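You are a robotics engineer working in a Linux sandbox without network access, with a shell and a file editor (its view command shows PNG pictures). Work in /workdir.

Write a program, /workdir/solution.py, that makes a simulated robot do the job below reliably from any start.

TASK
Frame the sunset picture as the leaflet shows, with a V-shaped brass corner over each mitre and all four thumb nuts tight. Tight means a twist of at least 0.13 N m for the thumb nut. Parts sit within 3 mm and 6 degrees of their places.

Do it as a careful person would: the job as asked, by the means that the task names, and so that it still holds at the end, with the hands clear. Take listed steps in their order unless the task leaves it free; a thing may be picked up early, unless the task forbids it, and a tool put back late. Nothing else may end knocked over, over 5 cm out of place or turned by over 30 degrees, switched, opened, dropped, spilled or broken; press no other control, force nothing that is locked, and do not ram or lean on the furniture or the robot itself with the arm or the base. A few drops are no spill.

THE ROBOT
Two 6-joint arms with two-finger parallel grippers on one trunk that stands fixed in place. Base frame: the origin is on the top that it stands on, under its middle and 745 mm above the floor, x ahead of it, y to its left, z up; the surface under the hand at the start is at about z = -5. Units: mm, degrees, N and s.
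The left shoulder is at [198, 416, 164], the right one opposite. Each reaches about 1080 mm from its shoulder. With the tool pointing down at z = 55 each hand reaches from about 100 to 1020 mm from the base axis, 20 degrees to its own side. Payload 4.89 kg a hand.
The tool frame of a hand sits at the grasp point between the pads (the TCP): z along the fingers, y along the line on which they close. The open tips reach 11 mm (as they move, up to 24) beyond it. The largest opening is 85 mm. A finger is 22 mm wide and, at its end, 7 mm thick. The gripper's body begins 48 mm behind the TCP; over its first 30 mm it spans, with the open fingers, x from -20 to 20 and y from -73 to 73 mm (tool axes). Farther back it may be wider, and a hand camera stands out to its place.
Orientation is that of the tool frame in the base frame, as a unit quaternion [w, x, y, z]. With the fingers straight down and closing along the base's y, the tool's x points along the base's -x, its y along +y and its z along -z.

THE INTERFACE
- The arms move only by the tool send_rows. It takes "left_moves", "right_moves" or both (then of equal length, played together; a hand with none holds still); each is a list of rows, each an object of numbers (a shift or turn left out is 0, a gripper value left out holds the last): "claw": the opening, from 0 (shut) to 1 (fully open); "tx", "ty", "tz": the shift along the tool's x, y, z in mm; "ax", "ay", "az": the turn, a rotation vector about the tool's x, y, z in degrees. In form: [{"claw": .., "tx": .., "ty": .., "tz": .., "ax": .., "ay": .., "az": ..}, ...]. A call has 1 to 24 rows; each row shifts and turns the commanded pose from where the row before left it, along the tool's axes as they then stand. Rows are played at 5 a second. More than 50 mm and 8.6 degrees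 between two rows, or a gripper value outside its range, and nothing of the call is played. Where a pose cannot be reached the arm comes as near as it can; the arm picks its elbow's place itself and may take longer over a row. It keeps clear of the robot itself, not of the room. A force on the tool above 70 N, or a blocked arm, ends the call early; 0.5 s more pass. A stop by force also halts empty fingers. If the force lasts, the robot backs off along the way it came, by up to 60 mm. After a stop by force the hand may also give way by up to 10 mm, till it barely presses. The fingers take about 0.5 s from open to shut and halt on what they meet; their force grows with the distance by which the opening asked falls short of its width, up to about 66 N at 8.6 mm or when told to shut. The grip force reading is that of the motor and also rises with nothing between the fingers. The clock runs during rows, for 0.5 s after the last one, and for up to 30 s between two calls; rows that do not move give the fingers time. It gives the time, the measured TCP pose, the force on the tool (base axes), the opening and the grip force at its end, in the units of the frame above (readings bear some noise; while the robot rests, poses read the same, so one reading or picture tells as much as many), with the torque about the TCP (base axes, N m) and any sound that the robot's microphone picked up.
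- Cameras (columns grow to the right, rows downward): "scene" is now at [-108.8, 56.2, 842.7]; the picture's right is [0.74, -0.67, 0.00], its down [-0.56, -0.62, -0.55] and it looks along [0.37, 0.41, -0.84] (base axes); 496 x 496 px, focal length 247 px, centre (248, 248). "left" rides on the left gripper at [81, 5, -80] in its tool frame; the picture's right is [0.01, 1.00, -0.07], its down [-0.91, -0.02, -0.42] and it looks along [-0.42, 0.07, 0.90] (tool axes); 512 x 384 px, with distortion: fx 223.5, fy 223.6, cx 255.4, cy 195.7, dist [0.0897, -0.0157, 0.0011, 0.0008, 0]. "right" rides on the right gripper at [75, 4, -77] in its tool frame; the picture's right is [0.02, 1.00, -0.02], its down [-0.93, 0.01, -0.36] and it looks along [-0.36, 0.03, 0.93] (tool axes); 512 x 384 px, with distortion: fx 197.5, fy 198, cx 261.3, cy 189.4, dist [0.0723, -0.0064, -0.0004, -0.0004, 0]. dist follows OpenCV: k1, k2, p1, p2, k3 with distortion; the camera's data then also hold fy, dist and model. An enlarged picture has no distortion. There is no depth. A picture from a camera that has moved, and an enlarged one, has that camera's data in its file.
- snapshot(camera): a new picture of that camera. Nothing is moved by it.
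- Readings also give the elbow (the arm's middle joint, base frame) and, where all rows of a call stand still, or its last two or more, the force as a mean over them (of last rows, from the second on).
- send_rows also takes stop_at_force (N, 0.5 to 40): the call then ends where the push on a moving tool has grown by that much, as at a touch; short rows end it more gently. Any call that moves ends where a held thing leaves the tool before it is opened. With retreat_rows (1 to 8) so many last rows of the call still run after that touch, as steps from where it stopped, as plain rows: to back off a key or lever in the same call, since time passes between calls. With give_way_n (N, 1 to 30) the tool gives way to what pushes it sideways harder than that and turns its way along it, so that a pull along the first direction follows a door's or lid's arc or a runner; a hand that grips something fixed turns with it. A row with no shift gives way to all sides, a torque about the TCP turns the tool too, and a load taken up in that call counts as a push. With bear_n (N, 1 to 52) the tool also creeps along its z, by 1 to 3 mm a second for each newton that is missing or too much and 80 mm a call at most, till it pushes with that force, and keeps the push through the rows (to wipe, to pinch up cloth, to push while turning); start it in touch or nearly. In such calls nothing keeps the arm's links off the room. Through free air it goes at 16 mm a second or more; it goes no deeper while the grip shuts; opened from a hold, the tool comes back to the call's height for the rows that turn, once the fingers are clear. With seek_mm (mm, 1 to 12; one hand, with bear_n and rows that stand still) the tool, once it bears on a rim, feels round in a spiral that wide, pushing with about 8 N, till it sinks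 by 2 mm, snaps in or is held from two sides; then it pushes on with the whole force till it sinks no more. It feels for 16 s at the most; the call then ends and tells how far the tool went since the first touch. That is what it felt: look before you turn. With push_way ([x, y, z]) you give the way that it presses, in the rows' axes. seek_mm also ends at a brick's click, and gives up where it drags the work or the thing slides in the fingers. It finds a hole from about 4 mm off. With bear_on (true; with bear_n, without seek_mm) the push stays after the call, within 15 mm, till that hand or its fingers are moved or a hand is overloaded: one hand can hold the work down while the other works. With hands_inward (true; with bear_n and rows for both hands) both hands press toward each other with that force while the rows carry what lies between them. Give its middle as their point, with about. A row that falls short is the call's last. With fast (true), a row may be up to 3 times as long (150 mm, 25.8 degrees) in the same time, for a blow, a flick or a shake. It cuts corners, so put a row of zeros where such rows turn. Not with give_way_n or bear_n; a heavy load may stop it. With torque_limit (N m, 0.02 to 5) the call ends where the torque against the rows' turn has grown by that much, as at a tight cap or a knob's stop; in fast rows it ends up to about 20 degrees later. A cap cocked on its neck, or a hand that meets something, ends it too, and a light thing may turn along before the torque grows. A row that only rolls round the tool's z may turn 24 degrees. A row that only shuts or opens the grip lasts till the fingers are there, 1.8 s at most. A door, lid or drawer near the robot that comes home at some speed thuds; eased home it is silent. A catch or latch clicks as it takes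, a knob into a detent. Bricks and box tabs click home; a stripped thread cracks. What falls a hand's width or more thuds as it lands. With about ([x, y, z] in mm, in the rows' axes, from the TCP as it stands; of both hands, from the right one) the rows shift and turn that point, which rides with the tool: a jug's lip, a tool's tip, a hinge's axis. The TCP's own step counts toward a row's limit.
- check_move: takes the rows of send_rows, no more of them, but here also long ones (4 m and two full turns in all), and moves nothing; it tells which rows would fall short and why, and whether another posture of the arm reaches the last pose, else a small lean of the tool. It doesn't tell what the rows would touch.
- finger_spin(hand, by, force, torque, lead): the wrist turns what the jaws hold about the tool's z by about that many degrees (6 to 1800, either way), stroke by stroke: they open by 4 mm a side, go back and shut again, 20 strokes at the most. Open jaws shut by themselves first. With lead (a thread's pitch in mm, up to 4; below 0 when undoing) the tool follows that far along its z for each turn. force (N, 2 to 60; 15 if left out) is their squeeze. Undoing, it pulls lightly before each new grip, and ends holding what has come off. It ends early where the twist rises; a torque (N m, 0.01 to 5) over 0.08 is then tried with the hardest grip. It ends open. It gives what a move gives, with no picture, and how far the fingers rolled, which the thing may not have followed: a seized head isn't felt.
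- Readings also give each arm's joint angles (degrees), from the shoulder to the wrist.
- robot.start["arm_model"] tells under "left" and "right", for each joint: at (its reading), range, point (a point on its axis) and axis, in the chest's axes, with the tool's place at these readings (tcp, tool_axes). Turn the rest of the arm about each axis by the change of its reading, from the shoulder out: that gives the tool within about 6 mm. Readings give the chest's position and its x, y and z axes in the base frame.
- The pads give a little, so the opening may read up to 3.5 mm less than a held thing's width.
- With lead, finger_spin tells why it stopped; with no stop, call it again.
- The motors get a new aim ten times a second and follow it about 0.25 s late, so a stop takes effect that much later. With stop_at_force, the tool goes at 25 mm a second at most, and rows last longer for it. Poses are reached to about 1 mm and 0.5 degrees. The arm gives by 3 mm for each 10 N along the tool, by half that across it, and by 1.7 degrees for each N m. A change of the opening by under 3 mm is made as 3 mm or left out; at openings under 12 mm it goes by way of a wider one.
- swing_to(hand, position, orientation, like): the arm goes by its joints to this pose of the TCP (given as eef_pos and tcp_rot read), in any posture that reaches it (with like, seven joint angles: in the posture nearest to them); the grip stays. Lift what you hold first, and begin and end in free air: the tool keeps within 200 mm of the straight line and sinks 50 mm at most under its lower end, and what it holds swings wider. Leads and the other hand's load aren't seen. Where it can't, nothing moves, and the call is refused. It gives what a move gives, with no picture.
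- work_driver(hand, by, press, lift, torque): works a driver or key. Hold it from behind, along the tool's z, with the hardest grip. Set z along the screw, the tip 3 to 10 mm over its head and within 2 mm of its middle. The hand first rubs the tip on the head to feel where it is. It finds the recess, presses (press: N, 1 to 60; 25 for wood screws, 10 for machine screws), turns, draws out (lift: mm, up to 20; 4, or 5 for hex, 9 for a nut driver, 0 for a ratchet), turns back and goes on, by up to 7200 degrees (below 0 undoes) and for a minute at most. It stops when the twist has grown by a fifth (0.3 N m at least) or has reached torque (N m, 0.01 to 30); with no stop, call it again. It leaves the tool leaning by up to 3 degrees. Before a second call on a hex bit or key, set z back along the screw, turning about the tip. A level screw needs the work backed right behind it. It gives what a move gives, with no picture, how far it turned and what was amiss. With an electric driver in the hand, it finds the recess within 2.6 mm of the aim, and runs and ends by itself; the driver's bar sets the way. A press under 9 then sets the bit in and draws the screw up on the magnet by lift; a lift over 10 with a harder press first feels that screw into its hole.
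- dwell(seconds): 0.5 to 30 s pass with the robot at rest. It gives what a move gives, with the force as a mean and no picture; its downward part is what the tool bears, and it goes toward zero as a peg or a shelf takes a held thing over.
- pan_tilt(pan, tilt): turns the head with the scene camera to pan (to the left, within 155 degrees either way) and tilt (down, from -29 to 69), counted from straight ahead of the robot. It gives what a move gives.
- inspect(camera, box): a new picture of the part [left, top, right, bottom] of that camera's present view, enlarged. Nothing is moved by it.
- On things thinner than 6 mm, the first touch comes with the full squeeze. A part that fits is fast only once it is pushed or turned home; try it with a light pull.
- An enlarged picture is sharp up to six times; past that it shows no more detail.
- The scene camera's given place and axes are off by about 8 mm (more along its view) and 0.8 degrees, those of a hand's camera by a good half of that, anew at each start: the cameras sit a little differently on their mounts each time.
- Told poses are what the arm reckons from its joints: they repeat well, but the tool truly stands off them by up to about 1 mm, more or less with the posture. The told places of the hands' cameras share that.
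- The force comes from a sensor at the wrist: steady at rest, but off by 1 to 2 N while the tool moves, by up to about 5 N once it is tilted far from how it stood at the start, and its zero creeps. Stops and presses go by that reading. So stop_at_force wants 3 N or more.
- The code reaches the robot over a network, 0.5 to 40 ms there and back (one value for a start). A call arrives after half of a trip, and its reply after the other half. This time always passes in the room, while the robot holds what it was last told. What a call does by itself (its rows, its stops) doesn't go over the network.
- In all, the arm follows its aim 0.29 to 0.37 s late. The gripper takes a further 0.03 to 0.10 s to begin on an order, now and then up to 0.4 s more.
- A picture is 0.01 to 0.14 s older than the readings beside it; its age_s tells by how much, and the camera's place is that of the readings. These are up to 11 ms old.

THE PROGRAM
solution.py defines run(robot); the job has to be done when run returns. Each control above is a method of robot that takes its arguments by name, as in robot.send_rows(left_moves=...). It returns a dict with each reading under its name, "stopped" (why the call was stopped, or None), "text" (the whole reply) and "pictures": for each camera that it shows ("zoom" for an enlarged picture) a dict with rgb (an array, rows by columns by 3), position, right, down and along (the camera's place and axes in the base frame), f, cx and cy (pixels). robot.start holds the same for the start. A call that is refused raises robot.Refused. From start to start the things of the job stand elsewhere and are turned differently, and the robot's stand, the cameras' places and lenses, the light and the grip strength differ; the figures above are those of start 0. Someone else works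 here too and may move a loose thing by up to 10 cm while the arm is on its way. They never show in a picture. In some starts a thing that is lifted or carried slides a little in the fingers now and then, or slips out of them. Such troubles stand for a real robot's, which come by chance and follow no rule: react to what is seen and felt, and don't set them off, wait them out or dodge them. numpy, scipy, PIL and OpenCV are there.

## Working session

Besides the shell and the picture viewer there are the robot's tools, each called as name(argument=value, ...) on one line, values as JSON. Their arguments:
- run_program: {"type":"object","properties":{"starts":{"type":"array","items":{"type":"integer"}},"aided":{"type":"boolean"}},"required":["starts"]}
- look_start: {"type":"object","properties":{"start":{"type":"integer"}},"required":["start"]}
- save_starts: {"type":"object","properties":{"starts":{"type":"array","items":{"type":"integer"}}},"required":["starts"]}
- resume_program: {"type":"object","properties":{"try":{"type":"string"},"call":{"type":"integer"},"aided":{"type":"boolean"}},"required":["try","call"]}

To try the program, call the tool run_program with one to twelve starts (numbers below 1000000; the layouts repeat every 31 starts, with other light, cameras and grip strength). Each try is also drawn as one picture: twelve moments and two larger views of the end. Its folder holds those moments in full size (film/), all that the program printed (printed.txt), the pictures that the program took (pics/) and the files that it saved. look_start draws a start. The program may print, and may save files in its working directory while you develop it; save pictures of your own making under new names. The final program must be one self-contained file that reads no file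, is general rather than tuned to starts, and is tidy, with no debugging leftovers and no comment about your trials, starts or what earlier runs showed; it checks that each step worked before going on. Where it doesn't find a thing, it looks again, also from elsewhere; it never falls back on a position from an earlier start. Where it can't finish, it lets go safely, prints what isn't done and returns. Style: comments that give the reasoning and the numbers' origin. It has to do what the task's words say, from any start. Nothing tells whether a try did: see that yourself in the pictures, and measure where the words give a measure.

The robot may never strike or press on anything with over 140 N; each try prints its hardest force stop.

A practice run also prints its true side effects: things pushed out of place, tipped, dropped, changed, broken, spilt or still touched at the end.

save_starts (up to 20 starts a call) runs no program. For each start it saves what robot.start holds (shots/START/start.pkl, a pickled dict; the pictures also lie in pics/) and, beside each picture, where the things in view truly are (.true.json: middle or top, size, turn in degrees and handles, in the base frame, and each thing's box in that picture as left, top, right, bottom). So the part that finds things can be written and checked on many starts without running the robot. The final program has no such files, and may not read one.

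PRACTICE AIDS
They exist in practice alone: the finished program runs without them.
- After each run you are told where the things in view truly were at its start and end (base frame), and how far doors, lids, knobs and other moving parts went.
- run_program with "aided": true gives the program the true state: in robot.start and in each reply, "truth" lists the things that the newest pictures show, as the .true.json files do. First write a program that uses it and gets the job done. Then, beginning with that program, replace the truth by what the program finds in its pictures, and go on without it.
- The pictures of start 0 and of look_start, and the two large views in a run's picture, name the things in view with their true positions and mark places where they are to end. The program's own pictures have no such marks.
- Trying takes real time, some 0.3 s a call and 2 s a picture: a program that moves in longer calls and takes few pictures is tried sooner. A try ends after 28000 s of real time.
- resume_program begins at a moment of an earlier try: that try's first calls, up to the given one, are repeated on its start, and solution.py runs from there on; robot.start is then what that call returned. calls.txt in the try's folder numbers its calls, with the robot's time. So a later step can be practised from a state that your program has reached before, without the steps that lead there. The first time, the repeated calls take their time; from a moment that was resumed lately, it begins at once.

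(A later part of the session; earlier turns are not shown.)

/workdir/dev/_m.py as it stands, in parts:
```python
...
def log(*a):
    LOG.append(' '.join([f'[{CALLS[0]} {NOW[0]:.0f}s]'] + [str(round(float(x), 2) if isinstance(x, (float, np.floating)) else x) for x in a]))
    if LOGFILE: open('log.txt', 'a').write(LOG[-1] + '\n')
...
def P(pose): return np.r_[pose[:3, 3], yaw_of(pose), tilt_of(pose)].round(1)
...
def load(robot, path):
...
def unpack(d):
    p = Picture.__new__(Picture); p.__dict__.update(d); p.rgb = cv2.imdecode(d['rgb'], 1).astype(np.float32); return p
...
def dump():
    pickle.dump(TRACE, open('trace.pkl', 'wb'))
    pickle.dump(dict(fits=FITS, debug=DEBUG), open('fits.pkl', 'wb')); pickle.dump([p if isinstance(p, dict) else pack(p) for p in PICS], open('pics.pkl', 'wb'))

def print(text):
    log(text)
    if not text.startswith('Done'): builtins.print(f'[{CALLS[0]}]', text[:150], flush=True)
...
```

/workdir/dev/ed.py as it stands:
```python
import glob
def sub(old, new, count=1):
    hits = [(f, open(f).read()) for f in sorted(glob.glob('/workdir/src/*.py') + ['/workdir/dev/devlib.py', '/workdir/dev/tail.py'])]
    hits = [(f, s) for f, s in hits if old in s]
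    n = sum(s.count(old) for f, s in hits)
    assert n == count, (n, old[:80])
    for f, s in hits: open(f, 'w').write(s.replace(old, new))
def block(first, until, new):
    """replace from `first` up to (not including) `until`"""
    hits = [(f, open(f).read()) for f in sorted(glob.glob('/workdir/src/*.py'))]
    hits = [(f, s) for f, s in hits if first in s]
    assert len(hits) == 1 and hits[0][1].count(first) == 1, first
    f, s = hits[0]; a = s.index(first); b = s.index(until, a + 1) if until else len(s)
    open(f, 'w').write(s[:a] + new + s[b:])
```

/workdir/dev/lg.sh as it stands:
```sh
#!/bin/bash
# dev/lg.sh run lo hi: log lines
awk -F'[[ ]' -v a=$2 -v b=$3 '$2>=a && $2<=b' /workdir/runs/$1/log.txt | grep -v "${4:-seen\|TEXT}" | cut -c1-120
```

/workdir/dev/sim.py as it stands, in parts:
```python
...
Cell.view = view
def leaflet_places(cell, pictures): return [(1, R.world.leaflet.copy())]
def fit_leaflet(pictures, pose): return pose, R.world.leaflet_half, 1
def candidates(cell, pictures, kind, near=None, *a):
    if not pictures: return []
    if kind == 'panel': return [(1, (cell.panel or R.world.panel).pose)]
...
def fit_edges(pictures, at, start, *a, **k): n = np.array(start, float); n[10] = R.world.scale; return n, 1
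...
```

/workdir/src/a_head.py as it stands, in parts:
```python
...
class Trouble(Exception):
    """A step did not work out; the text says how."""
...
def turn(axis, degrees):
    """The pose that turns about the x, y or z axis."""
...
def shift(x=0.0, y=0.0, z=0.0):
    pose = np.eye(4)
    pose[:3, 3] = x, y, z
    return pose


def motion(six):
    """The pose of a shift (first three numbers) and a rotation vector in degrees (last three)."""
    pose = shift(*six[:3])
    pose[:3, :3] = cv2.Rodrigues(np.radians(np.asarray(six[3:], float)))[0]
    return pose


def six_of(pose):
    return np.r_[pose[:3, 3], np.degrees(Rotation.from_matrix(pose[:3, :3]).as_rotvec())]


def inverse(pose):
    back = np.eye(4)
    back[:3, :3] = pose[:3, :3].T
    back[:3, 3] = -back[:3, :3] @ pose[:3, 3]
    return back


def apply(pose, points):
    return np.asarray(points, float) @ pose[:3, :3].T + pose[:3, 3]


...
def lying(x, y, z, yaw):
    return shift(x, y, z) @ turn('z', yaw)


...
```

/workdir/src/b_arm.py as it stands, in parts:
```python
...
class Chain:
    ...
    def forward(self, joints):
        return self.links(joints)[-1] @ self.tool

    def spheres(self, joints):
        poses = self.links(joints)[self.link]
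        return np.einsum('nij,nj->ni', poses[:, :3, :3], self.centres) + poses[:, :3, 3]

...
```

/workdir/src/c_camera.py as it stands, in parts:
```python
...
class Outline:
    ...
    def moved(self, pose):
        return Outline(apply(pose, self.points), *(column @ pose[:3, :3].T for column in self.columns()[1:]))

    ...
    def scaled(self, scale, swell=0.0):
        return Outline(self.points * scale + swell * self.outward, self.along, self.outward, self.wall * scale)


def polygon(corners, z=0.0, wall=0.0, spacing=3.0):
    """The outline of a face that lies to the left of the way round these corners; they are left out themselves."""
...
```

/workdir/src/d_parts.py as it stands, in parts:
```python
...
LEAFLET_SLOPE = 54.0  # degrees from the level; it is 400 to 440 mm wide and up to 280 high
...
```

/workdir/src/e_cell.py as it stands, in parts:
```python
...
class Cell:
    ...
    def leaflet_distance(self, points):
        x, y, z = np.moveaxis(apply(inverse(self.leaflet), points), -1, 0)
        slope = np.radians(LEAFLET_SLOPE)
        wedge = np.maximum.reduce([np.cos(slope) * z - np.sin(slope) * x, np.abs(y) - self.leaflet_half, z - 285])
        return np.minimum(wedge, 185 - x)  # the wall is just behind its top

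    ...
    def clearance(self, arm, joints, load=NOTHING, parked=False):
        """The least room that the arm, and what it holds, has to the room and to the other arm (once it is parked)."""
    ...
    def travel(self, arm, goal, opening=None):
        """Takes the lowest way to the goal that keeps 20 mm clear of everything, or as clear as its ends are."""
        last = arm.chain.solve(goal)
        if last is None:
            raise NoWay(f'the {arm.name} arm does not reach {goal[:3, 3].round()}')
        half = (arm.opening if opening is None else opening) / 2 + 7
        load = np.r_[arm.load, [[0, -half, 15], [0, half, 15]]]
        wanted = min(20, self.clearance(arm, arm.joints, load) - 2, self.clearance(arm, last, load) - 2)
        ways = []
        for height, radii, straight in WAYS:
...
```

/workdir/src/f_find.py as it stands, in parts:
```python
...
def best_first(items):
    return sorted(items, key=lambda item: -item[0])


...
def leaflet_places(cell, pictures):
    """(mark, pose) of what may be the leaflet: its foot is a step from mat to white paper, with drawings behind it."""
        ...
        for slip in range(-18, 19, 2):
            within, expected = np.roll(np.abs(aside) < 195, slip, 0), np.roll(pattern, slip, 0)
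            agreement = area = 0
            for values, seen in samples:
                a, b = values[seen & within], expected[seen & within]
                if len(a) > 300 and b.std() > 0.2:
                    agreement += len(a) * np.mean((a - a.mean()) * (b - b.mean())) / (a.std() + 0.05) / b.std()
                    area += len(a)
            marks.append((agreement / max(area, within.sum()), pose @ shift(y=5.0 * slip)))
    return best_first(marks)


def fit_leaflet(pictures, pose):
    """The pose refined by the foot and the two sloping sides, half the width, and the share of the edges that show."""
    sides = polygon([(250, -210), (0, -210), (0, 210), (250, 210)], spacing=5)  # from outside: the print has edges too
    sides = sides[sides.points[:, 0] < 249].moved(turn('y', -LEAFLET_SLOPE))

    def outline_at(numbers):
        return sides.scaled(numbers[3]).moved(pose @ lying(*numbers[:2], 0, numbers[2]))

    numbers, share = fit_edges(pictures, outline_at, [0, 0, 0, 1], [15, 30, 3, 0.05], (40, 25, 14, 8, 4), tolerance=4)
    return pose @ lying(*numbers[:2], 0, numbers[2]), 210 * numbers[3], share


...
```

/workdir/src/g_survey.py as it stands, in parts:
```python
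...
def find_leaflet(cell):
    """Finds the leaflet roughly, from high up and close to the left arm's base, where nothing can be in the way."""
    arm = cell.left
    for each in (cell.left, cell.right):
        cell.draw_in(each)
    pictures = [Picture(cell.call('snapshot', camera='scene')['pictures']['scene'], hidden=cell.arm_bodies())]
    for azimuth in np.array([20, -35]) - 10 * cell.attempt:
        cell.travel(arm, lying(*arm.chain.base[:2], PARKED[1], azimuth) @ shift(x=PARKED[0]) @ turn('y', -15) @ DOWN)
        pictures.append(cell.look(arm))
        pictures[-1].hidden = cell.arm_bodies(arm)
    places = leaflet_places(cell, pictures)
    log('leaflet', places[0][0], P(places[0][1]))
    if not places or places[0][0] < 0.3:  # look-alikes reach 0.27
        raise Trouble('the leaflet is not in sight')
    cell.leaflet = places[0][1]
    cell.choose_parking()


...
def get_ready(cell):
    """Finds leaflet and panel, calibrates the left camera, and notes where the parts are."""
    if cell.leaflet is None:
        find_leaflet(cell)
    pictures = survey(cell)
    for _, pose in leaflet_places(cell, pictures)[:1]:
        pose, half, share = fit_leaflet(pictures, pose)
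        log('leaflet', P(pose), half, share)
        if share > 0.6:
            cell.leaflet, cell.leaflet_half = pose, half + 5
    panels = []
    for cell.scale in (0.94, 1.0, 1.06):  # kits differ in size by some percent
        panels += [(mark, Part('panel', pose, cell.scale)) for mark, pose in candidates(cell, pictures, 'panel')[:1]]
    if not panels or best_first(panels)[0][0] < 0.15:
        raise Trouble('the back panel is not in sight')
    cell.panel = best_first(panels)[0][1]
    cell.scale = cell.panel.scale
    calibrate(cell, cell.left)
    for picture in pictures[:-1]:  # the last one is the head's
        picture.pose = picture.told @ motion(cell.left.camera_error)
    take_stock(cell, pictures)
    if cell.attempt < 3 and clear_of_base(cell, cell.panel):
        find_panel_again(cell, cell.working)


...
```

```bash
cd /workdir && cat > dev/t73.py <<'E'
exec(open('/workdir/dev/off.py').read())
D=pickle.load(open('dev/leaf.pkl','rb')); R=[]
def err(pose,half,truth):
    G,h=truth; e=six_of(inverse(G)@pose)
    return [e[0],e[5],e[1]+half-h,-(e[1]-half+h)]
for o in D:
    pics=[unpack(p) for p in o['pics']]
    for p in pics[:-1]: p.pose=p.told@motion(o['error'])
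    pose,half,share=fit_leaflet(pics[:-1],o['old'])
    a,b=err(o['old'],o['half']-5,o['truth']),err(pose,half,o['truth']); R.append(a+b)
    if abs(b[0]-3)>4 or abs(b[1])>1 or max(map(abs,b[2:]))>8 or share<0.65: print(o['n'],len(pics),np.round(a,1),np.round(b,1),round(share,2))
R=np.array(R); print(np.median(R,0),R.std(0))
E
python3 dev/t73.py
```

```text
424 6 [-6.9  0.1 12.1  9.9] [-9.9 -4.1  6.  -3. ] 0.71
422 6 [ 1.7 -0.5  1.4 -1.5] [ 3.6 -0.5  9.2 -0.6] 0.92
421 6 [ 4.8  1.4 -9.1 19.9] [2.5 0.4 2.7 8.8] 0.87
419 6 [ 3.  -2.6 -4.6 -1.4] [ 2.4 -0.5 12.6  7.8] 0.89
413 6 [1.1 0.4 3.7 2.5] [ 2.   0.5 29.4  3.2] 0.8
409 6 [ 6.8  0.8 12.7 -4.7] [-6.5  1.  -5.2  4.4] 0.87
416 6 [-9.4 -0.  22.5  2.3] [-4.3 -2.2  5.6 -0.2] 0.81
414 6 [ 5.  -2.  42.4 38.6] [-5.1 -2.8 11.7 -3.4] 0.76
401 6 [ 2.1 -1.  -1.4  8. ] [3.4 0.4 4.4 8.2] 0.86
391 6 [-0.1 -0.5  4.3  0.2] [ 2.8 -0.5  9.3 -2.1] 0.93
370 6 [ 2.4 -0.2 -1.9 18.2] [4.1 0.4 5.6 9. ] 0.88
368 6 [-0.4  0.3 -0.3  5.1] [3.1 0.4 8.7 0.3] 0.91
367 6 [-3.1  0.3  1.6  6.5] [-23.2  -0.1   2.7  -0.6] 0.78
364 6 [ 3.2  0.4  1.  10.9] [2.8 0.4 5.9 8.6] 0.88
351 6 [7.9 0.5 3.2 3.5] [ 3.3  0.5 61.9  4.3] 0.81
339 6 [ 5.8  0.7 -1.6 13.3] [4.2 0.4 8.3 9.2] 0.87
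334 6 [-2.5  4.1 -1.2 25.2] [-4.9  3.4 -5.9 62.3] 0.68
333 6 [ 0.3  0.4  2.1 11.5] [2.7 0.5 7.1 9.9] 0.86
328 6 [ 7.8  0.9  5.9 10.9] [ 2.   0.5  3.  11.4] 0.8
327 6 [-14.8  -2.8   2.5  -3.7] [-16.6  -3.2   0.3  -2.7] 0.73
326 6 [ 6.9 -0.6 10.5 17.3] [ 3.4 -0.5  7.4  8.7] 0.87
325 6 [-10.7   0.4   8.8  -1.3] [ 4.   0.3  9.4 -0.1] 0.93
321 6 [ 3.9 -0.2 16.6 -8.5] [ 3.2 -0.2 10.  -0.3] 0.87
320 6 [10.3  1.3 15.  10.4] [3.1 0.4 7.3 8.3] 0.86
314 6 [ 6.5 -0.4 19.9  5.5] [-6.2  2.5 -1.2  1.5] 0.81
313 6 [ 3.3 -0.1 -0.7  6.6] [-10.9   4.3  -3.7   1.1] 0.79
312 6 [10.7 -0.1 -5.1 16.2] [ 2.2 -0.  10.   0.5] 0.96
189 6 [-16.3  -1.2  -2.7   5.1] [-23.4   0.8  49.7   0.5] 0.68
177 6 [ 2.2  0.1  8.9 10. ] [2.6 0.2 7.5 9.4] 0.87
170 6 [ 0.9  0.  53.6 60.4] [ 3.7  0.4 11.2  1.7] 0.92
148 6 [ 9.5 -0.2 12.4 -2.2] [ 2.6 -0.1  5.7 28.1] 0.87
134 6 [ 8.6 -1.2 19.4 14.4] [ 2.5  0.4 10.1  8.5] 0.79
[3.02 0.05 4.82 6.15 2.7  0.22 5.6  1.65] [ 5.48  0.89 12.77 14.57  5.48  1.08  9.4   8.21]
```

```bash
cd /workdir && cat > dev/t74.py <<'E'
exec(open('/workdir/dev/off.py').read())
from multiprocessing import Pool
D=pickle.load(open('dev/leaf.pkl','rb'))
def err(pose,half,truth):
    G,h=truth; e=six_of(inverse(G)@pose)
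    return [e[0],e[5],e[1]+half-h,-(e[1]-half+h)]
class C: pass
def rough(o):
    pics=[unpack(p) for p in o['pics']]; c=C(); out=[]
    for stage in (0,1):
        for p in pics[:-1]: p.pose=p.told@motion(o['error']*stage)
        c.table=o['table'] if stage else -5
        out.append(leaflet_places(c,pics)[0])
    return out
cv2.setNumThreads(1)
with Pool(2) as pool: R=pool.map(rough,D)
for o,r in zip(D,R): o['rough']=r
pickle.dump(D,open('dev/leaf.pkl','wb'))
E=np.array([[err(r[k][1],o['truth'][1],o['truth'])[:3]+[r[k][0]] for k in (0,1)] for o,r in zip(D,R)])
for k in (0,1): print(np.percentile(E[:,k],[0,5,50,95,100],axis=0).T)
E
time python3 dev/t74.py
```

```text
[[-13.53  -3.43   3.26  12.4   15.28]
 [ -2.    -2.    -1.     1.     1.  ]
 [-13.59  -6.51   0.79  10.09  11.73]
 [  0.36   0.43   0.5    0.58   0.61]]
[[-2.43 -0.08  3.04  5.51  6.91]
 [-2.   -1.4   0.    1.    1.  ]
 [-6.6  -5.34  1.34  6.57  8.72]
 [ 0.39  0.45  0.52  0.58  0.63]]
real	2m7.685s
user	3m51.094s
sys	0m0.376s
```

```bash
cd /workdir && cat > dev/t75.py <<'E'
exec(open('/workdir/dev/off.py').read())
D=pickle.load(open('dev/leaf.pkl','rb'))
def err(pose,half,truth):
    G,h=truth; e=six_of(inverse(G)@pose)
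    return [e[0],e[5],e[1]+half-h,-(e[1]-half+h)]
def fit(pictures, pose, spread, reaches):
    sides = polygon([(250, -210), (0, -210), (0, 210), (250, 210)], spacing=5)
    sides = sides[sides.points[:, 0] < 249].moved(turn('y', -LEAFLET_SLOPE))
    def outline_at(numbers):
        return sides.scaled(numbers[3]).moved(pose @ lying(*numbers[:2], 0, numbers[2]))
    numbers, share = fit_edges(pictures, outline_at, [0, 0, 0, 1], spread, reaches, tolerance=4)
    return pose @ lying(*numbers[:2], 0, numbers[2]), 210 * numbers[3], share
for o in D: o['P']=[unpack(p) for p in o['pics']][:-1]
for stage in (1,0):
  for spread,reaches in (([4,10,1.5,.04],(14,8,4)),([5,10,1.5,.04],(20,12,8,4)),([15,30,3,.05],(12,12,8,4))):
    R=[]
    for o in D:
        for p in o['P']: p.pose=p.told@motion(o['error']*stage)
        pose,half,share=fit(o['P'],o['rough'][stage][1],spread,reaches); R.append(err(pose,half,o['truth'])+[share])
    print(stage,spread,reaches); print(np.percentile(R,[0,5,50,95,100],axis=0).T)
E
time python3 dev/t75.py
```

```text
1 [4, 10, 1.5, 0.04] (14, 8, 4)
[[-5.52  0.66  2.8   4.04  5.01]
 [-0.66 -0.49  0.23  0.56  1.73]
 [-5.5  -3.78  4.53  9.69 11.73]
 [-2.07 -0.5   2.19  9.02 10.45]
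 [ 0.75  0.83  0.88  0.95  0.96]]
1 [5, 10, 1.5, 0.04] (20, 12, 8, 4)
[[-10.64   0.66   2.83   4.04   5.02]
 [ -1.09  -0.49   0.22   0.55   0.93]
 [ -5.32  -1.9    5.29   9.54  11.11]
 [ -2.38  -0.67   2.18   8.98  10.75]
 [  0.75   0.81   0.89   0.95   0.97]]
1 [15, 30, 3, 0.05] (12, 12, 8, 4)
[[-5.65  0.65  2.8   4.04  5.02]
 [-0.52 -0.48  0.24  0.55  1.76]
 [-5.54 -4.7   4.64  9.66 28.92]
 [-2.42 -0.5   2.18  9.03 10.91]
 [ 0.79  0.83  0.89  0.96  0.98]]
0 [4, 10, 1.5, 0.04] (14, 8, 4)
[[-10.79  -5.67   3.09  10.97  15.12]
 [ -2.99  -0.61   0.13   0.71   1.85]
 [-10.94  -6.53   3.69  12.39  18.62]
 [ -9.03  -3.33   2.41  12.8   15.72]
 [  0.65   0.75   0.88   0.96   0.97]]
0 [5, 10, 1.5, 0.04] (20, 12, 8, 4)
[[-10.79  -5.72   3.09  10.97  15.2 ]
 [ -3.15  -0.74   0.04   0.71   3.03]
 [ -4.4   -2.04   4.57  14.36  17.52]
 [ -5.41  -3.02   2.6   13.39  17.32]
 [  0.65   0.75   0.88   0.96   0.98]]
0 [15, 30, 3, 0.05] (12, 12, 8, 4)
[[-10.79  -5.73   3.04  10.97  15.11]
 [ -2.97  -0.71   0.05   0.72   1.85]
 [-10.94  -6.38   3.88  13.57  24.84]
 [-13.51  -3.33   2.44  12.65  17.44]
 [  0.66   0.75   0.88   0.96   0.98]]
real	2m5.811s
user	2m5.272s
sys	0m0.424s
```

```bash
cd /workdir && cp -r src old/src_ctx14 && grep -n "clearance(" src/*.py | cut -c1-150 && python3 - <<'E'
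exec(open('dev/ed.py').read())
sub('''    numbers, share = fit_edges(pictures, outline_at, [0, 0, 0, 1], [15, 30, 3, 0.05], (40, 25, 14, 8, 4), tolerance=4)
    return pose @ lying(*numbers[:2], 0, numbers[2]), 210 * numbers[3], share
''','''    numbers, share = fit_edges(pictures, outline_at, [0, 0, 0, 1], [4, 10, 1.5, 0.04], (14, 8, 4), tolerance=4)
    log('leaflet', P(pose @ lying(*numbers[:2], 0, numbers[2])), 210 * numbers[3], share)
    if share > 0.6:
        cell.leaflet = pose @ lying(numbers[0] - margin, numbers[1], 0, numbers[2])
        cell.leaflet_half = 210 * numbers[3] + 3 + margin
''')
sub('''def fit_leaflet(pictures, pose):
    """The pose refined by the foot and the two sloping sides, half the width, and the share of the edges that show."""
''','''def measure_leaflet(cell, pictures, margin):
    """Fits its foot and its two sloping sides. It is then reckoned this many mm nearer and wider than it seems."""
    pose = leaflet_place(cell, pictures)
''')
sub('''def leaflet_places(cell, pictures):
    """(mark, pose) of what may be the leaflet: its foot is a step from mat to white paper, with drawings behind it."""''','''def leaflet_place(cell, pictures):
    """The leaflet's rough pose: its foot is a step from mat to white paper, with drawings behind it."""''')
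sub('''            marks.append((agreement / max(area, within.sum()), pose @ shift(y=5.0 * slip)))
    return best_first(marks)
''','''            marks.append((agreement / max(area, within.sum()), pose @ shift(y=5.0 * slip)))
    if not marks or best_first(marks)[0][0] < 0.3:  # look-alikes reach 0.27
        raise Trouble('the leaflet is not in sight')
    log('leaflet', best_first(marks)[0][0], P(best_first(marks)[0][1]))
    return best_first(marks)[0][1]
''')
sub('''    places = leaflet_places(cell, pictures)
    log('leaflet', places[0][0], P(places[0][1]))
    if not places or places[0][0] < 0.3:  # look-alikes reach 0.27
        raise Trouble('the leaflet is not in sight')
    cell.leaflet = places[0][1]
''','''    cell.leaflet = leaflet_place(cell, pictures)
''')
sub('''    for _, pose in leaflet_places(cell, pictures)[:1]:
        pose, half, share = fit_leaflet(pictures, pose)
        log('leaflet', P(pose), half, share)
        if share > 0.6:
            cell.leaflet, cell.leaflet_half = pose, half + 5
''','''    measure_leaflet(cell, pictures[:-1], 12)  # the camera's and the table's told places are good to about that
''')
sub('''        picture.pose = picture.told @ motion(cell.left.camera_error)
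''','''        picture.pose = picture.told @ motion(cell.left.camera_error)
    measure_leaflet(cell, pictures[:-1], 2)
''')
E
grep -n "leaflet_places\|fit_leaflet" src/*.py dev/sim.py
```

```text
src/e_cell.py:103:    def room_clearance(self, arm, joints):
src/e_cell.py:107:    def clearance(self, arm, joints, load=NOTHING, parked=False):
src/e_cell.py:118:        return min(self.room_clearance(arm, joints),
src/e_cell.py:132:            least = min(least, self.clearance(arm, joints, load, parked=True), 3 * arm.chain.slack(joints))
src/e_cell.py:184:        wanted = min(20, self.clearance(arm, arm.joints, load) - 2, self.clearance(arm, last, load) - 2)
src/e_cell.py:190:            gap = min((self.clearance(arm, a + share * (b - a), load)
src/e_cell.py:229:                return np.min(self.leaflet_distance(centres) - radii) > 110 and self.room_clearance(arm, joints) > 20
src/j_nuts.py:23:        if cell.clearance(arm, joints, parked=True) > room + 5:
dev/sim.py:39:def leaflet_places(cell, pictures): return [(1, R.world.leaflet.copy())]
dev/sim.py:40:def fit_leaflet(pictures, pose): return pose, R.world.leaflet_half, 1
```

```bash
cd /workdir && python3 - <<'E'
exec(open('dev/ed.py').read())
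sub('''    numbers, share = fit_edges(pictures, outline_at, [0, 0, 0, 1], [4, 10, 1.5, 0.04], (14, 8, 4), tolerance=4)
    log('leaflet', P(pose @ lying(*numbers[:2], 0, numbers[2])), 210 * numbers[3], share)
    if share > 0.6:
        cell.leaflet = pose @ lying(numbers[0] - margin, numbers[1], 0, numbers[2])
        cell.leaflet_half = 210 * numbers[3] + 3 + margin
''','''    numbers, share = fit_edges(pictures[:-1], outline_at, [0, 0, 0, 1], [4, 10, 1.5, 0.04], (14, 8, 4), tolerance=4)
    log('leaflet', P(pose @ lying(*numbers[:2], 0, numbers[2])), 210 * numbers[3], share)
    margin += 10 * (share < 0.6)
    cell.leaflet = pose @ lying(numbers[0] - margin, numbers[1], 0, numbers[2])
    cell.leaflet_half = 210 * numbers[3] + 3 + margin
''')
sub('''    """Fits its foot and its two sloping sides. It is then reckoned this many mm nearer and wider than it seems."""''','''    """Fits its foot and sloping sides in a survey's pictures, and reckons it `margin` nearer and wider than it seems."""''')
sub('measure_leaflet(cell, pictures[:-1], 12)','measure_leaflet(cell, pictures, 12)')
sub('measure_leaflet(cell, pictures[:-1], 2)','measure_leaflet(cell, pictures, 2)')
sub('''        wanted = min(20, self.clearance(arm, arm.joints, load) - 2, self.clearance(arm, last, load) - 2)
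        ways = []
''','''
        def gaps(joints):
            to_leaflet = min(np.min(self.leaflet_distance(arm.chain.spheres(joints)) - arm.chain.radii),
                             np.min(self.leaflet_distance(apply(arm.chain.forward(joints), load))))
            return np.array([self.clearance(arm, joints, load), to_leaflet])

        wanted, ways = np.min([(20, 35), gaps(arm.joints) - 2, gaps(last) - 2], axis=0), []
''')
sub('''            gap = min((self.clearance(arm, a + share * (b - a), load)
                       for a, b in zip(path, path[1:]) for share in (1 / 3, 2 / 3, 1)), default=wanted)
            if gap >= min(2 * wanted, wanted, 3):
                ways.append((gap, [arm.chain.forward(joints) for joints in path[1:-1]] + [goal]))
            if gap >= wanted:
                break
''','''            steps = [a + share * (b - a) for a, b in zip(path, path[1:]) for share in (1 / 3, 2 / 3, 1)]
            least = np.min([wanted, *map(gaps, steps)], axis=0)
            if np.all(least >= np.min([2 * wanted, wanted, (3, 8)], axis=0)):
                ways.append((np.sum((least - wanted) * [1, 0.3]), [arm.chain.forward(joints) for joints in path[1:-1]] + [goal]))
            if np.all(least >= wanted):
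                break
''')
sub('''        """Takes the lowest way to the goal that keeps 20 mm clear of everything, or as clear as its ends are."""''','''        """Takes the lowest way to the goal that keeps 20 mm clear of everything and 35 mm clear of the leaflet, which a
        touch can knock over; or as clear as its ends are."""''')
E
sed -n 1,60p dev/sim.py | cut -c1-200
```

```text
# kinematic dry run of the whole job with perfect perception: python3 dev/sim.py layouts...
exec(open('/workdir/dev/lay.py').read()); exec(open('/workdir/src/z_main.py').read())
ATTEMPTS = 2
class Fake:
    class Refused(Exception): pass
    def __init__(self, n):
        self.world = W = mk(n); self.start = dict(W.robot.start); self.n = n; self.width = 0; self.rows = 0; self.worst = {}; self.step = ''; self.strokes = 0; self.touch = False
        self.size = ([t['size'] for t in W.things if 'leaflet' in t['name']] or [[430, 196, 270]])[0]; W.leaflet_half = self.size[0] / 2
        self.q, self.aim = {}, {}
        for a in (W.left, W.right): self.aim[a.name] = a.pose; self.q[a.name] = a.chain.follow(a.pose, a.joints)
        self.open = dict(left=85, right=85)
    def note(self, key, v):
        if v < self.worst.get(key, (999,))[0]: self.worst[key] = (round(v), self.step)
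    def send_rows(self, left_moves=None, right_moves=None, **kw):
        h = 'left' if left_moves else 'right'; W = self.world; a = getattr(W, h); b = W.other(a); c = a.chain; stopped = None
        theirs = b.chain.spheres(self.q[b.name])
        for row in left_moves or right_moves:
            self.rows += 1; self.aim[h] = self.aim[h] @ motion([row.get(k, 0) for k in ('tx', 'ty', 'tz', 'ax', 'ay', 'az')])
            if 'claw' in row: self.open[h] = max(85 * row['claw'], self.width)
            q = c.follow(self.aim[h], self.q[h])
            if q is None or (q < c.range[:, 0]).any() or (q > c.range[:, 1]).any() or q[2] > 158.8 or q[1] < -58: self.aim[h] = c.forward(self.q[h]); stopped = f'limit {q}'; break
            self.q[h] = q; S = c.spheres(q)
            self.note('leaflet', np.min(W.leaflet_distance(S) - c.radii))
            for p in W.loose('picture', 'pane'): self.note('sheet', np.min((p.distance(S) - c.radii)[c.swings & (c.link < 5)]))
            self.note('arm', np.min(np.linalg.norm(S[:, None] - theirs, axis=2) - c.radii[:, None] - b.chain.radii))
        if 'torque_limit' in kw or 'stop_at_force' in kw and self.touch: stopped = 'asked'
        T = self.aim[h]; x, y, z, w = Rotation.from_matrix(T[:3, :3]).as_quat(); j = np.zeros(7); j[c.used] = self.q[h]
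        return {'stopped': stopped, 'text': '', 'time': self.rows / 5, h + '_eef_pos': T[:3, 3], h + '_tcp_rot': [w, x, y, z], h + '_joint angles': j, h + '_opening': self.open[h], h + '_grip_force': 
    def snapshot(self, camera): return {'pictures': {camera: None}}
class Picture:
    def __init__(self, *a, **k): self.hidden = []; self.told = self.pose = np.eye(4); self.place = np.array([0, 5000 * (-1) ** FLIP, 0]); self.call = 0
Cell.overview = Cell.look = lambda self, arm: Picture(); Cell.enlarge = lambda *a: Picture(); Cell.arm_bodies = lambda *a: []
_view = Cell.view
def view(self, arm, point, *a):
    r = _view(self, arm, point, *a)
    if not r: R.blind.append(R.step + arm.name[0])
    return r
Cell.view = view
def leaflet_places(cell, pictures): return [(1, R.world.leaflet.copy())]
def fit_leaflet(pictures, pose): return pose, R.world.leaflet_half, 1
def candidates(cell, pictures, kind, near=None, *a):
    if not pictures: return []
    if kind == 'panel': return [(1, (cell.panel or R.world.panel).pose)]
    if kind == 'rack': return [(1, R.rack)]
    return [(1, p.pose) for p in R.world.loose(kind)]
def picture_candidates(cell, pictures, near=None): return [(1, p.pose) for p in R.world.loose('picture')] if pictures else []
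def fit_edges(pictures, at, start, *a, **k): n = np.array(start, float); n[10] = R.world.scale; return n, 1
def fit_pose(pictures, outline, pose, *a, **k): return pose, float(len(pictures) > 0)
def climb(p, o, pose, *a): return 1, pose
def feel(*a, f=feel): return 0 * f(*a)
def stand_on_panel(*a, f=stand_on_panel):
    R.touch = True; r = f(*a); R.touch = False; return r
def tones_of(*a): return np.zeros((2, 2, 3))
def sample(p, im, points): return np.ones((*points.shape[:2], 3) if points.shape[1] > 20 else points.shape[:2]), np.ones(points.shape[:2], bool)
def likeness(t, r): return t
_lap = look_at_picture
def look_at_picture(cell, arm):
    p = _lap(cell, arm); cell.parts = [q for q in cell.parts if q.kind != 'pane'] + [Part('pane', R.world.loose('pane')[0].pose, cell.scale)]; return p
def foot_corner(*a): return None
def centre_on_stud(*a): pass
```

```bash
cd /workdir && python3 - <<'E'
s=open('dev/sim.py').read()
s=s.replace("def leaflet_places(cell, pictures): return [(1, R.world.leaflet.copy())]\ndef fit_leaflet(pictures, pose): return pose, R.world.leaflet_half, 1","def leaflet_place(cell, pictures): return R.world.leaflet.copy()\ndef measure_leaflet(cell, pictures, margin): cell.leaflet, cell.leaflet_half = R.world.leaflet @ shift(3 - margin), R.world.leaflet_half + 7 + margin")
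open('dev/sim.py','w').write(s)
E
dev/lg.sh 052_start425 0 62 zzz | grep -i "corner\|leaf"; dev/lg.sh 052_start425 340 560 zzz | head -70
```

```text
[9 12s] leaflet 0.6 [538.6 -70.   -5.    4.    0. ]
[30 42s] leaflet [537.1 -71.8  -5.    3.4   0. ] 215.76 0.58
[60 91s]    seen corner [ 391.6 -405.1    3.4  -74.6    0. ] 0.4
[60 91s]    seen corner [ 550.5 -353.9    3.4  -85.4    0. ] 0.39
[60 91s]    seen corner [ 473.7 -379.5    3.4  -69.4    0. ] 0.38
[60 91s]    seen corner [ 365.8 -608.2    3.4  134.1    0. ] 0.13
[60 91s]    seen corner [ 594.  -341.8    3.4 -157.4    0. ] 0.09
[340 590s]    seen short rail [  43.8 -232.2   -9.   -68.     0. ] 0.59
[340 590s] measure short rail [-0.41 -0.16  0.    0.    0.    0.24] 0.99
[340 590s] plan short rail left lean 0 [12.6]
[343 596s] measure short rail [ 0.09  0.33 -0.   -0.    0.   -0.  ] 1.0
[346 599s] measure short rail [-0.1  -0.01 -0.   -0.    0.   -0.02] 1.0
[348 602s] grip short rail 26.7 26.96
[357 615s] panel [-0.07 -0.7  -0.15] 0.95
[358 616s] in hand [ 0.13  0.03  0.19 -0.    0.14 -0.07] 0.97
[362 623s] short 7.33 [ 0.2 -0.6  0.3]
[363 627s] wiggle 0.4 7.03 [-1.6  0.4  8.1]
[364 631s] wiggle 1.2 5.43 [-4.   0.8  7.7]
[365 634s] wiggle 2.2 0.43 [-0.5 -0.7  7.2]
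[370 644s] panel [-0.81  1.17  0.26] 0.94
[370 644s] seat short rail [-0.08  0.24 -0.04] 0.57
[370 644s] Done: a short rail.
[370 644s] STEP 11 bringing the studs within reach
[373 646s] panel [ 0.33 -0.3  -0.06] 0.91
[373 646s] Done: bringing the studs within reach.
[373 646s] STEP 12 a brass corner
[373 646s] plan corner left lean 0 [12.5  10.43 12.5  10.6 ]
[376 651s]    seen corner [ 549.6 -354.6    3.4  -85.9    0. ] 0.58
[376 651s]    seen corner [ 473.1 -380.7    3.4  -71.3    0. ] 0.49
[376 651s]    seen corner [ 392.1 -405.     3.4  -74.1    0. ] 0.48
[376 651s]    seen corner [ 366.7 -618.2    3.4  137.4    0. ] 0.17
[376 651s]    seen corner [ 592.7 -341.1    3.4 -160.7    0. ] 0.13
[377 651s] measure corner [-0.2  -0.08  0.38 -0.   -0.   -0.03] 1.0
[377 651s] plan corner left lean 0 [12.48 10.43 12.5  10.6 ]
[381 658s] measure corner [ 0.44  0.35 -0.45  0.   -0.    0.19] 0.97
[385 660s] measure corner [ 0.07 -0.08 -0.28  0.    0.    0.08] 0.98
[387 663s] grip corner 18.9 18.15
[397 678s] panel [0.2  0.26 0.08] 0.97
[398 678s] stud [0.35 0.26] 0.84
[399 680s] in hand [ 0.11 -0.04  0.14 -0.    0.13 -0.06] 0.93
[401 683s] short 0.63 [ 0.1 -0.4  0.9]
[406 691s] panel [ 0.21  0.04 -0.03] 0.93
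[406 691s] seat corner [0.58 0.45 0.45] 0.95
[406 691s] Done: a brass corner.
[406 691s] STEP 13 a brass corner
[406 691s] plan corner right lean 0 [10.43 12.5  10.6 ]
[413 708s]    seen corner [ 474.8 -381.6    3.4  -69.9    0. ] 0.71
[413 708s]    seen corner [ 550.7 -355.6    3.4  -85.9    0. ] 0.69
[413 708s]    seen corner [ 594.7 -341.6    3.4 -157.2    0. ] 0.08
[414 708s] measure corner [ 0.43  0.41 -0.76  0.   -0.    0.65] 1.0
[414 708s] plan corner right lean 0 [12.44 12.6  12.6 ]
[419 716s] measure corner [-0.56  0.12 -0.12  0.    0.    0.07] 0.96
[423 719s] measure corner [ 0.02 -0.46 -0.34  0.   -0.   -0.2 ] 0.97
[425 722s] grip corner 18.9 18.15
[435 734s] panel [-0.54  0.27 -0.23] 0.98
[436 734s] stud [-0.9  -0.16] 0.8
[437 735s] in hand [-1.06 -0.15 -0.17  0.05  0.16 -0.12] 1.0
[439 739s] short 0.04 [ 0.4 -0.7  0. ]
[444 745s] panel [-0.26 -0.03  0.09] 0.96
[444 745s] seat corner [0.15 0.14 0.02] 0.88
[444 745s] Done: a brass corner.
[444 745s] STEP 14 a brass corner
[444 745s] plan corner right lean 0 [12.6 12.6]
[447 750s]    seen corner [ 474.  -382.2    3.4  -71.3    0. ] 0.65
[447 750s]    seen corner [ 592.  -344.2    3.4 -162.8    0. ] 0.11
[447 750s]    seen corner [ 391.1 -572.3    3.4   42.8    0. ] 0.07
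[448 750s] measure corner [-1.23  0.37 -0.86  0.   -0.    1.47] 1.0
[448 750s] plan corner right lean 0 [12.6 12.6]
[452 755s] measure corner [-0.14  0.43  0.11 -0.   -0.    0.06] 0.98
[456 758s] measure corner [ 0.2  -0.16  0.27 -0.   -0.    0.11] 0.95
[458 760s] grip corner 18.9 18.15
[467 770s] panel [-0.06  0.01  0.12] 0.98
[468 770s] stud [-0.75 -0.11] 0.84
[469 772s] in hand [-0.01 -0.02 -0.02 -0.03  0.1   0.07] 1.0
[471 775s] short 0.52 [ 0.1 -0.8 -0.6]
[476 781s] panel [-0.86 -0.06 -0.11] 0.97
[476 781s] seat corner [ 0.76  1.06 -1.3 ] 0.75
```

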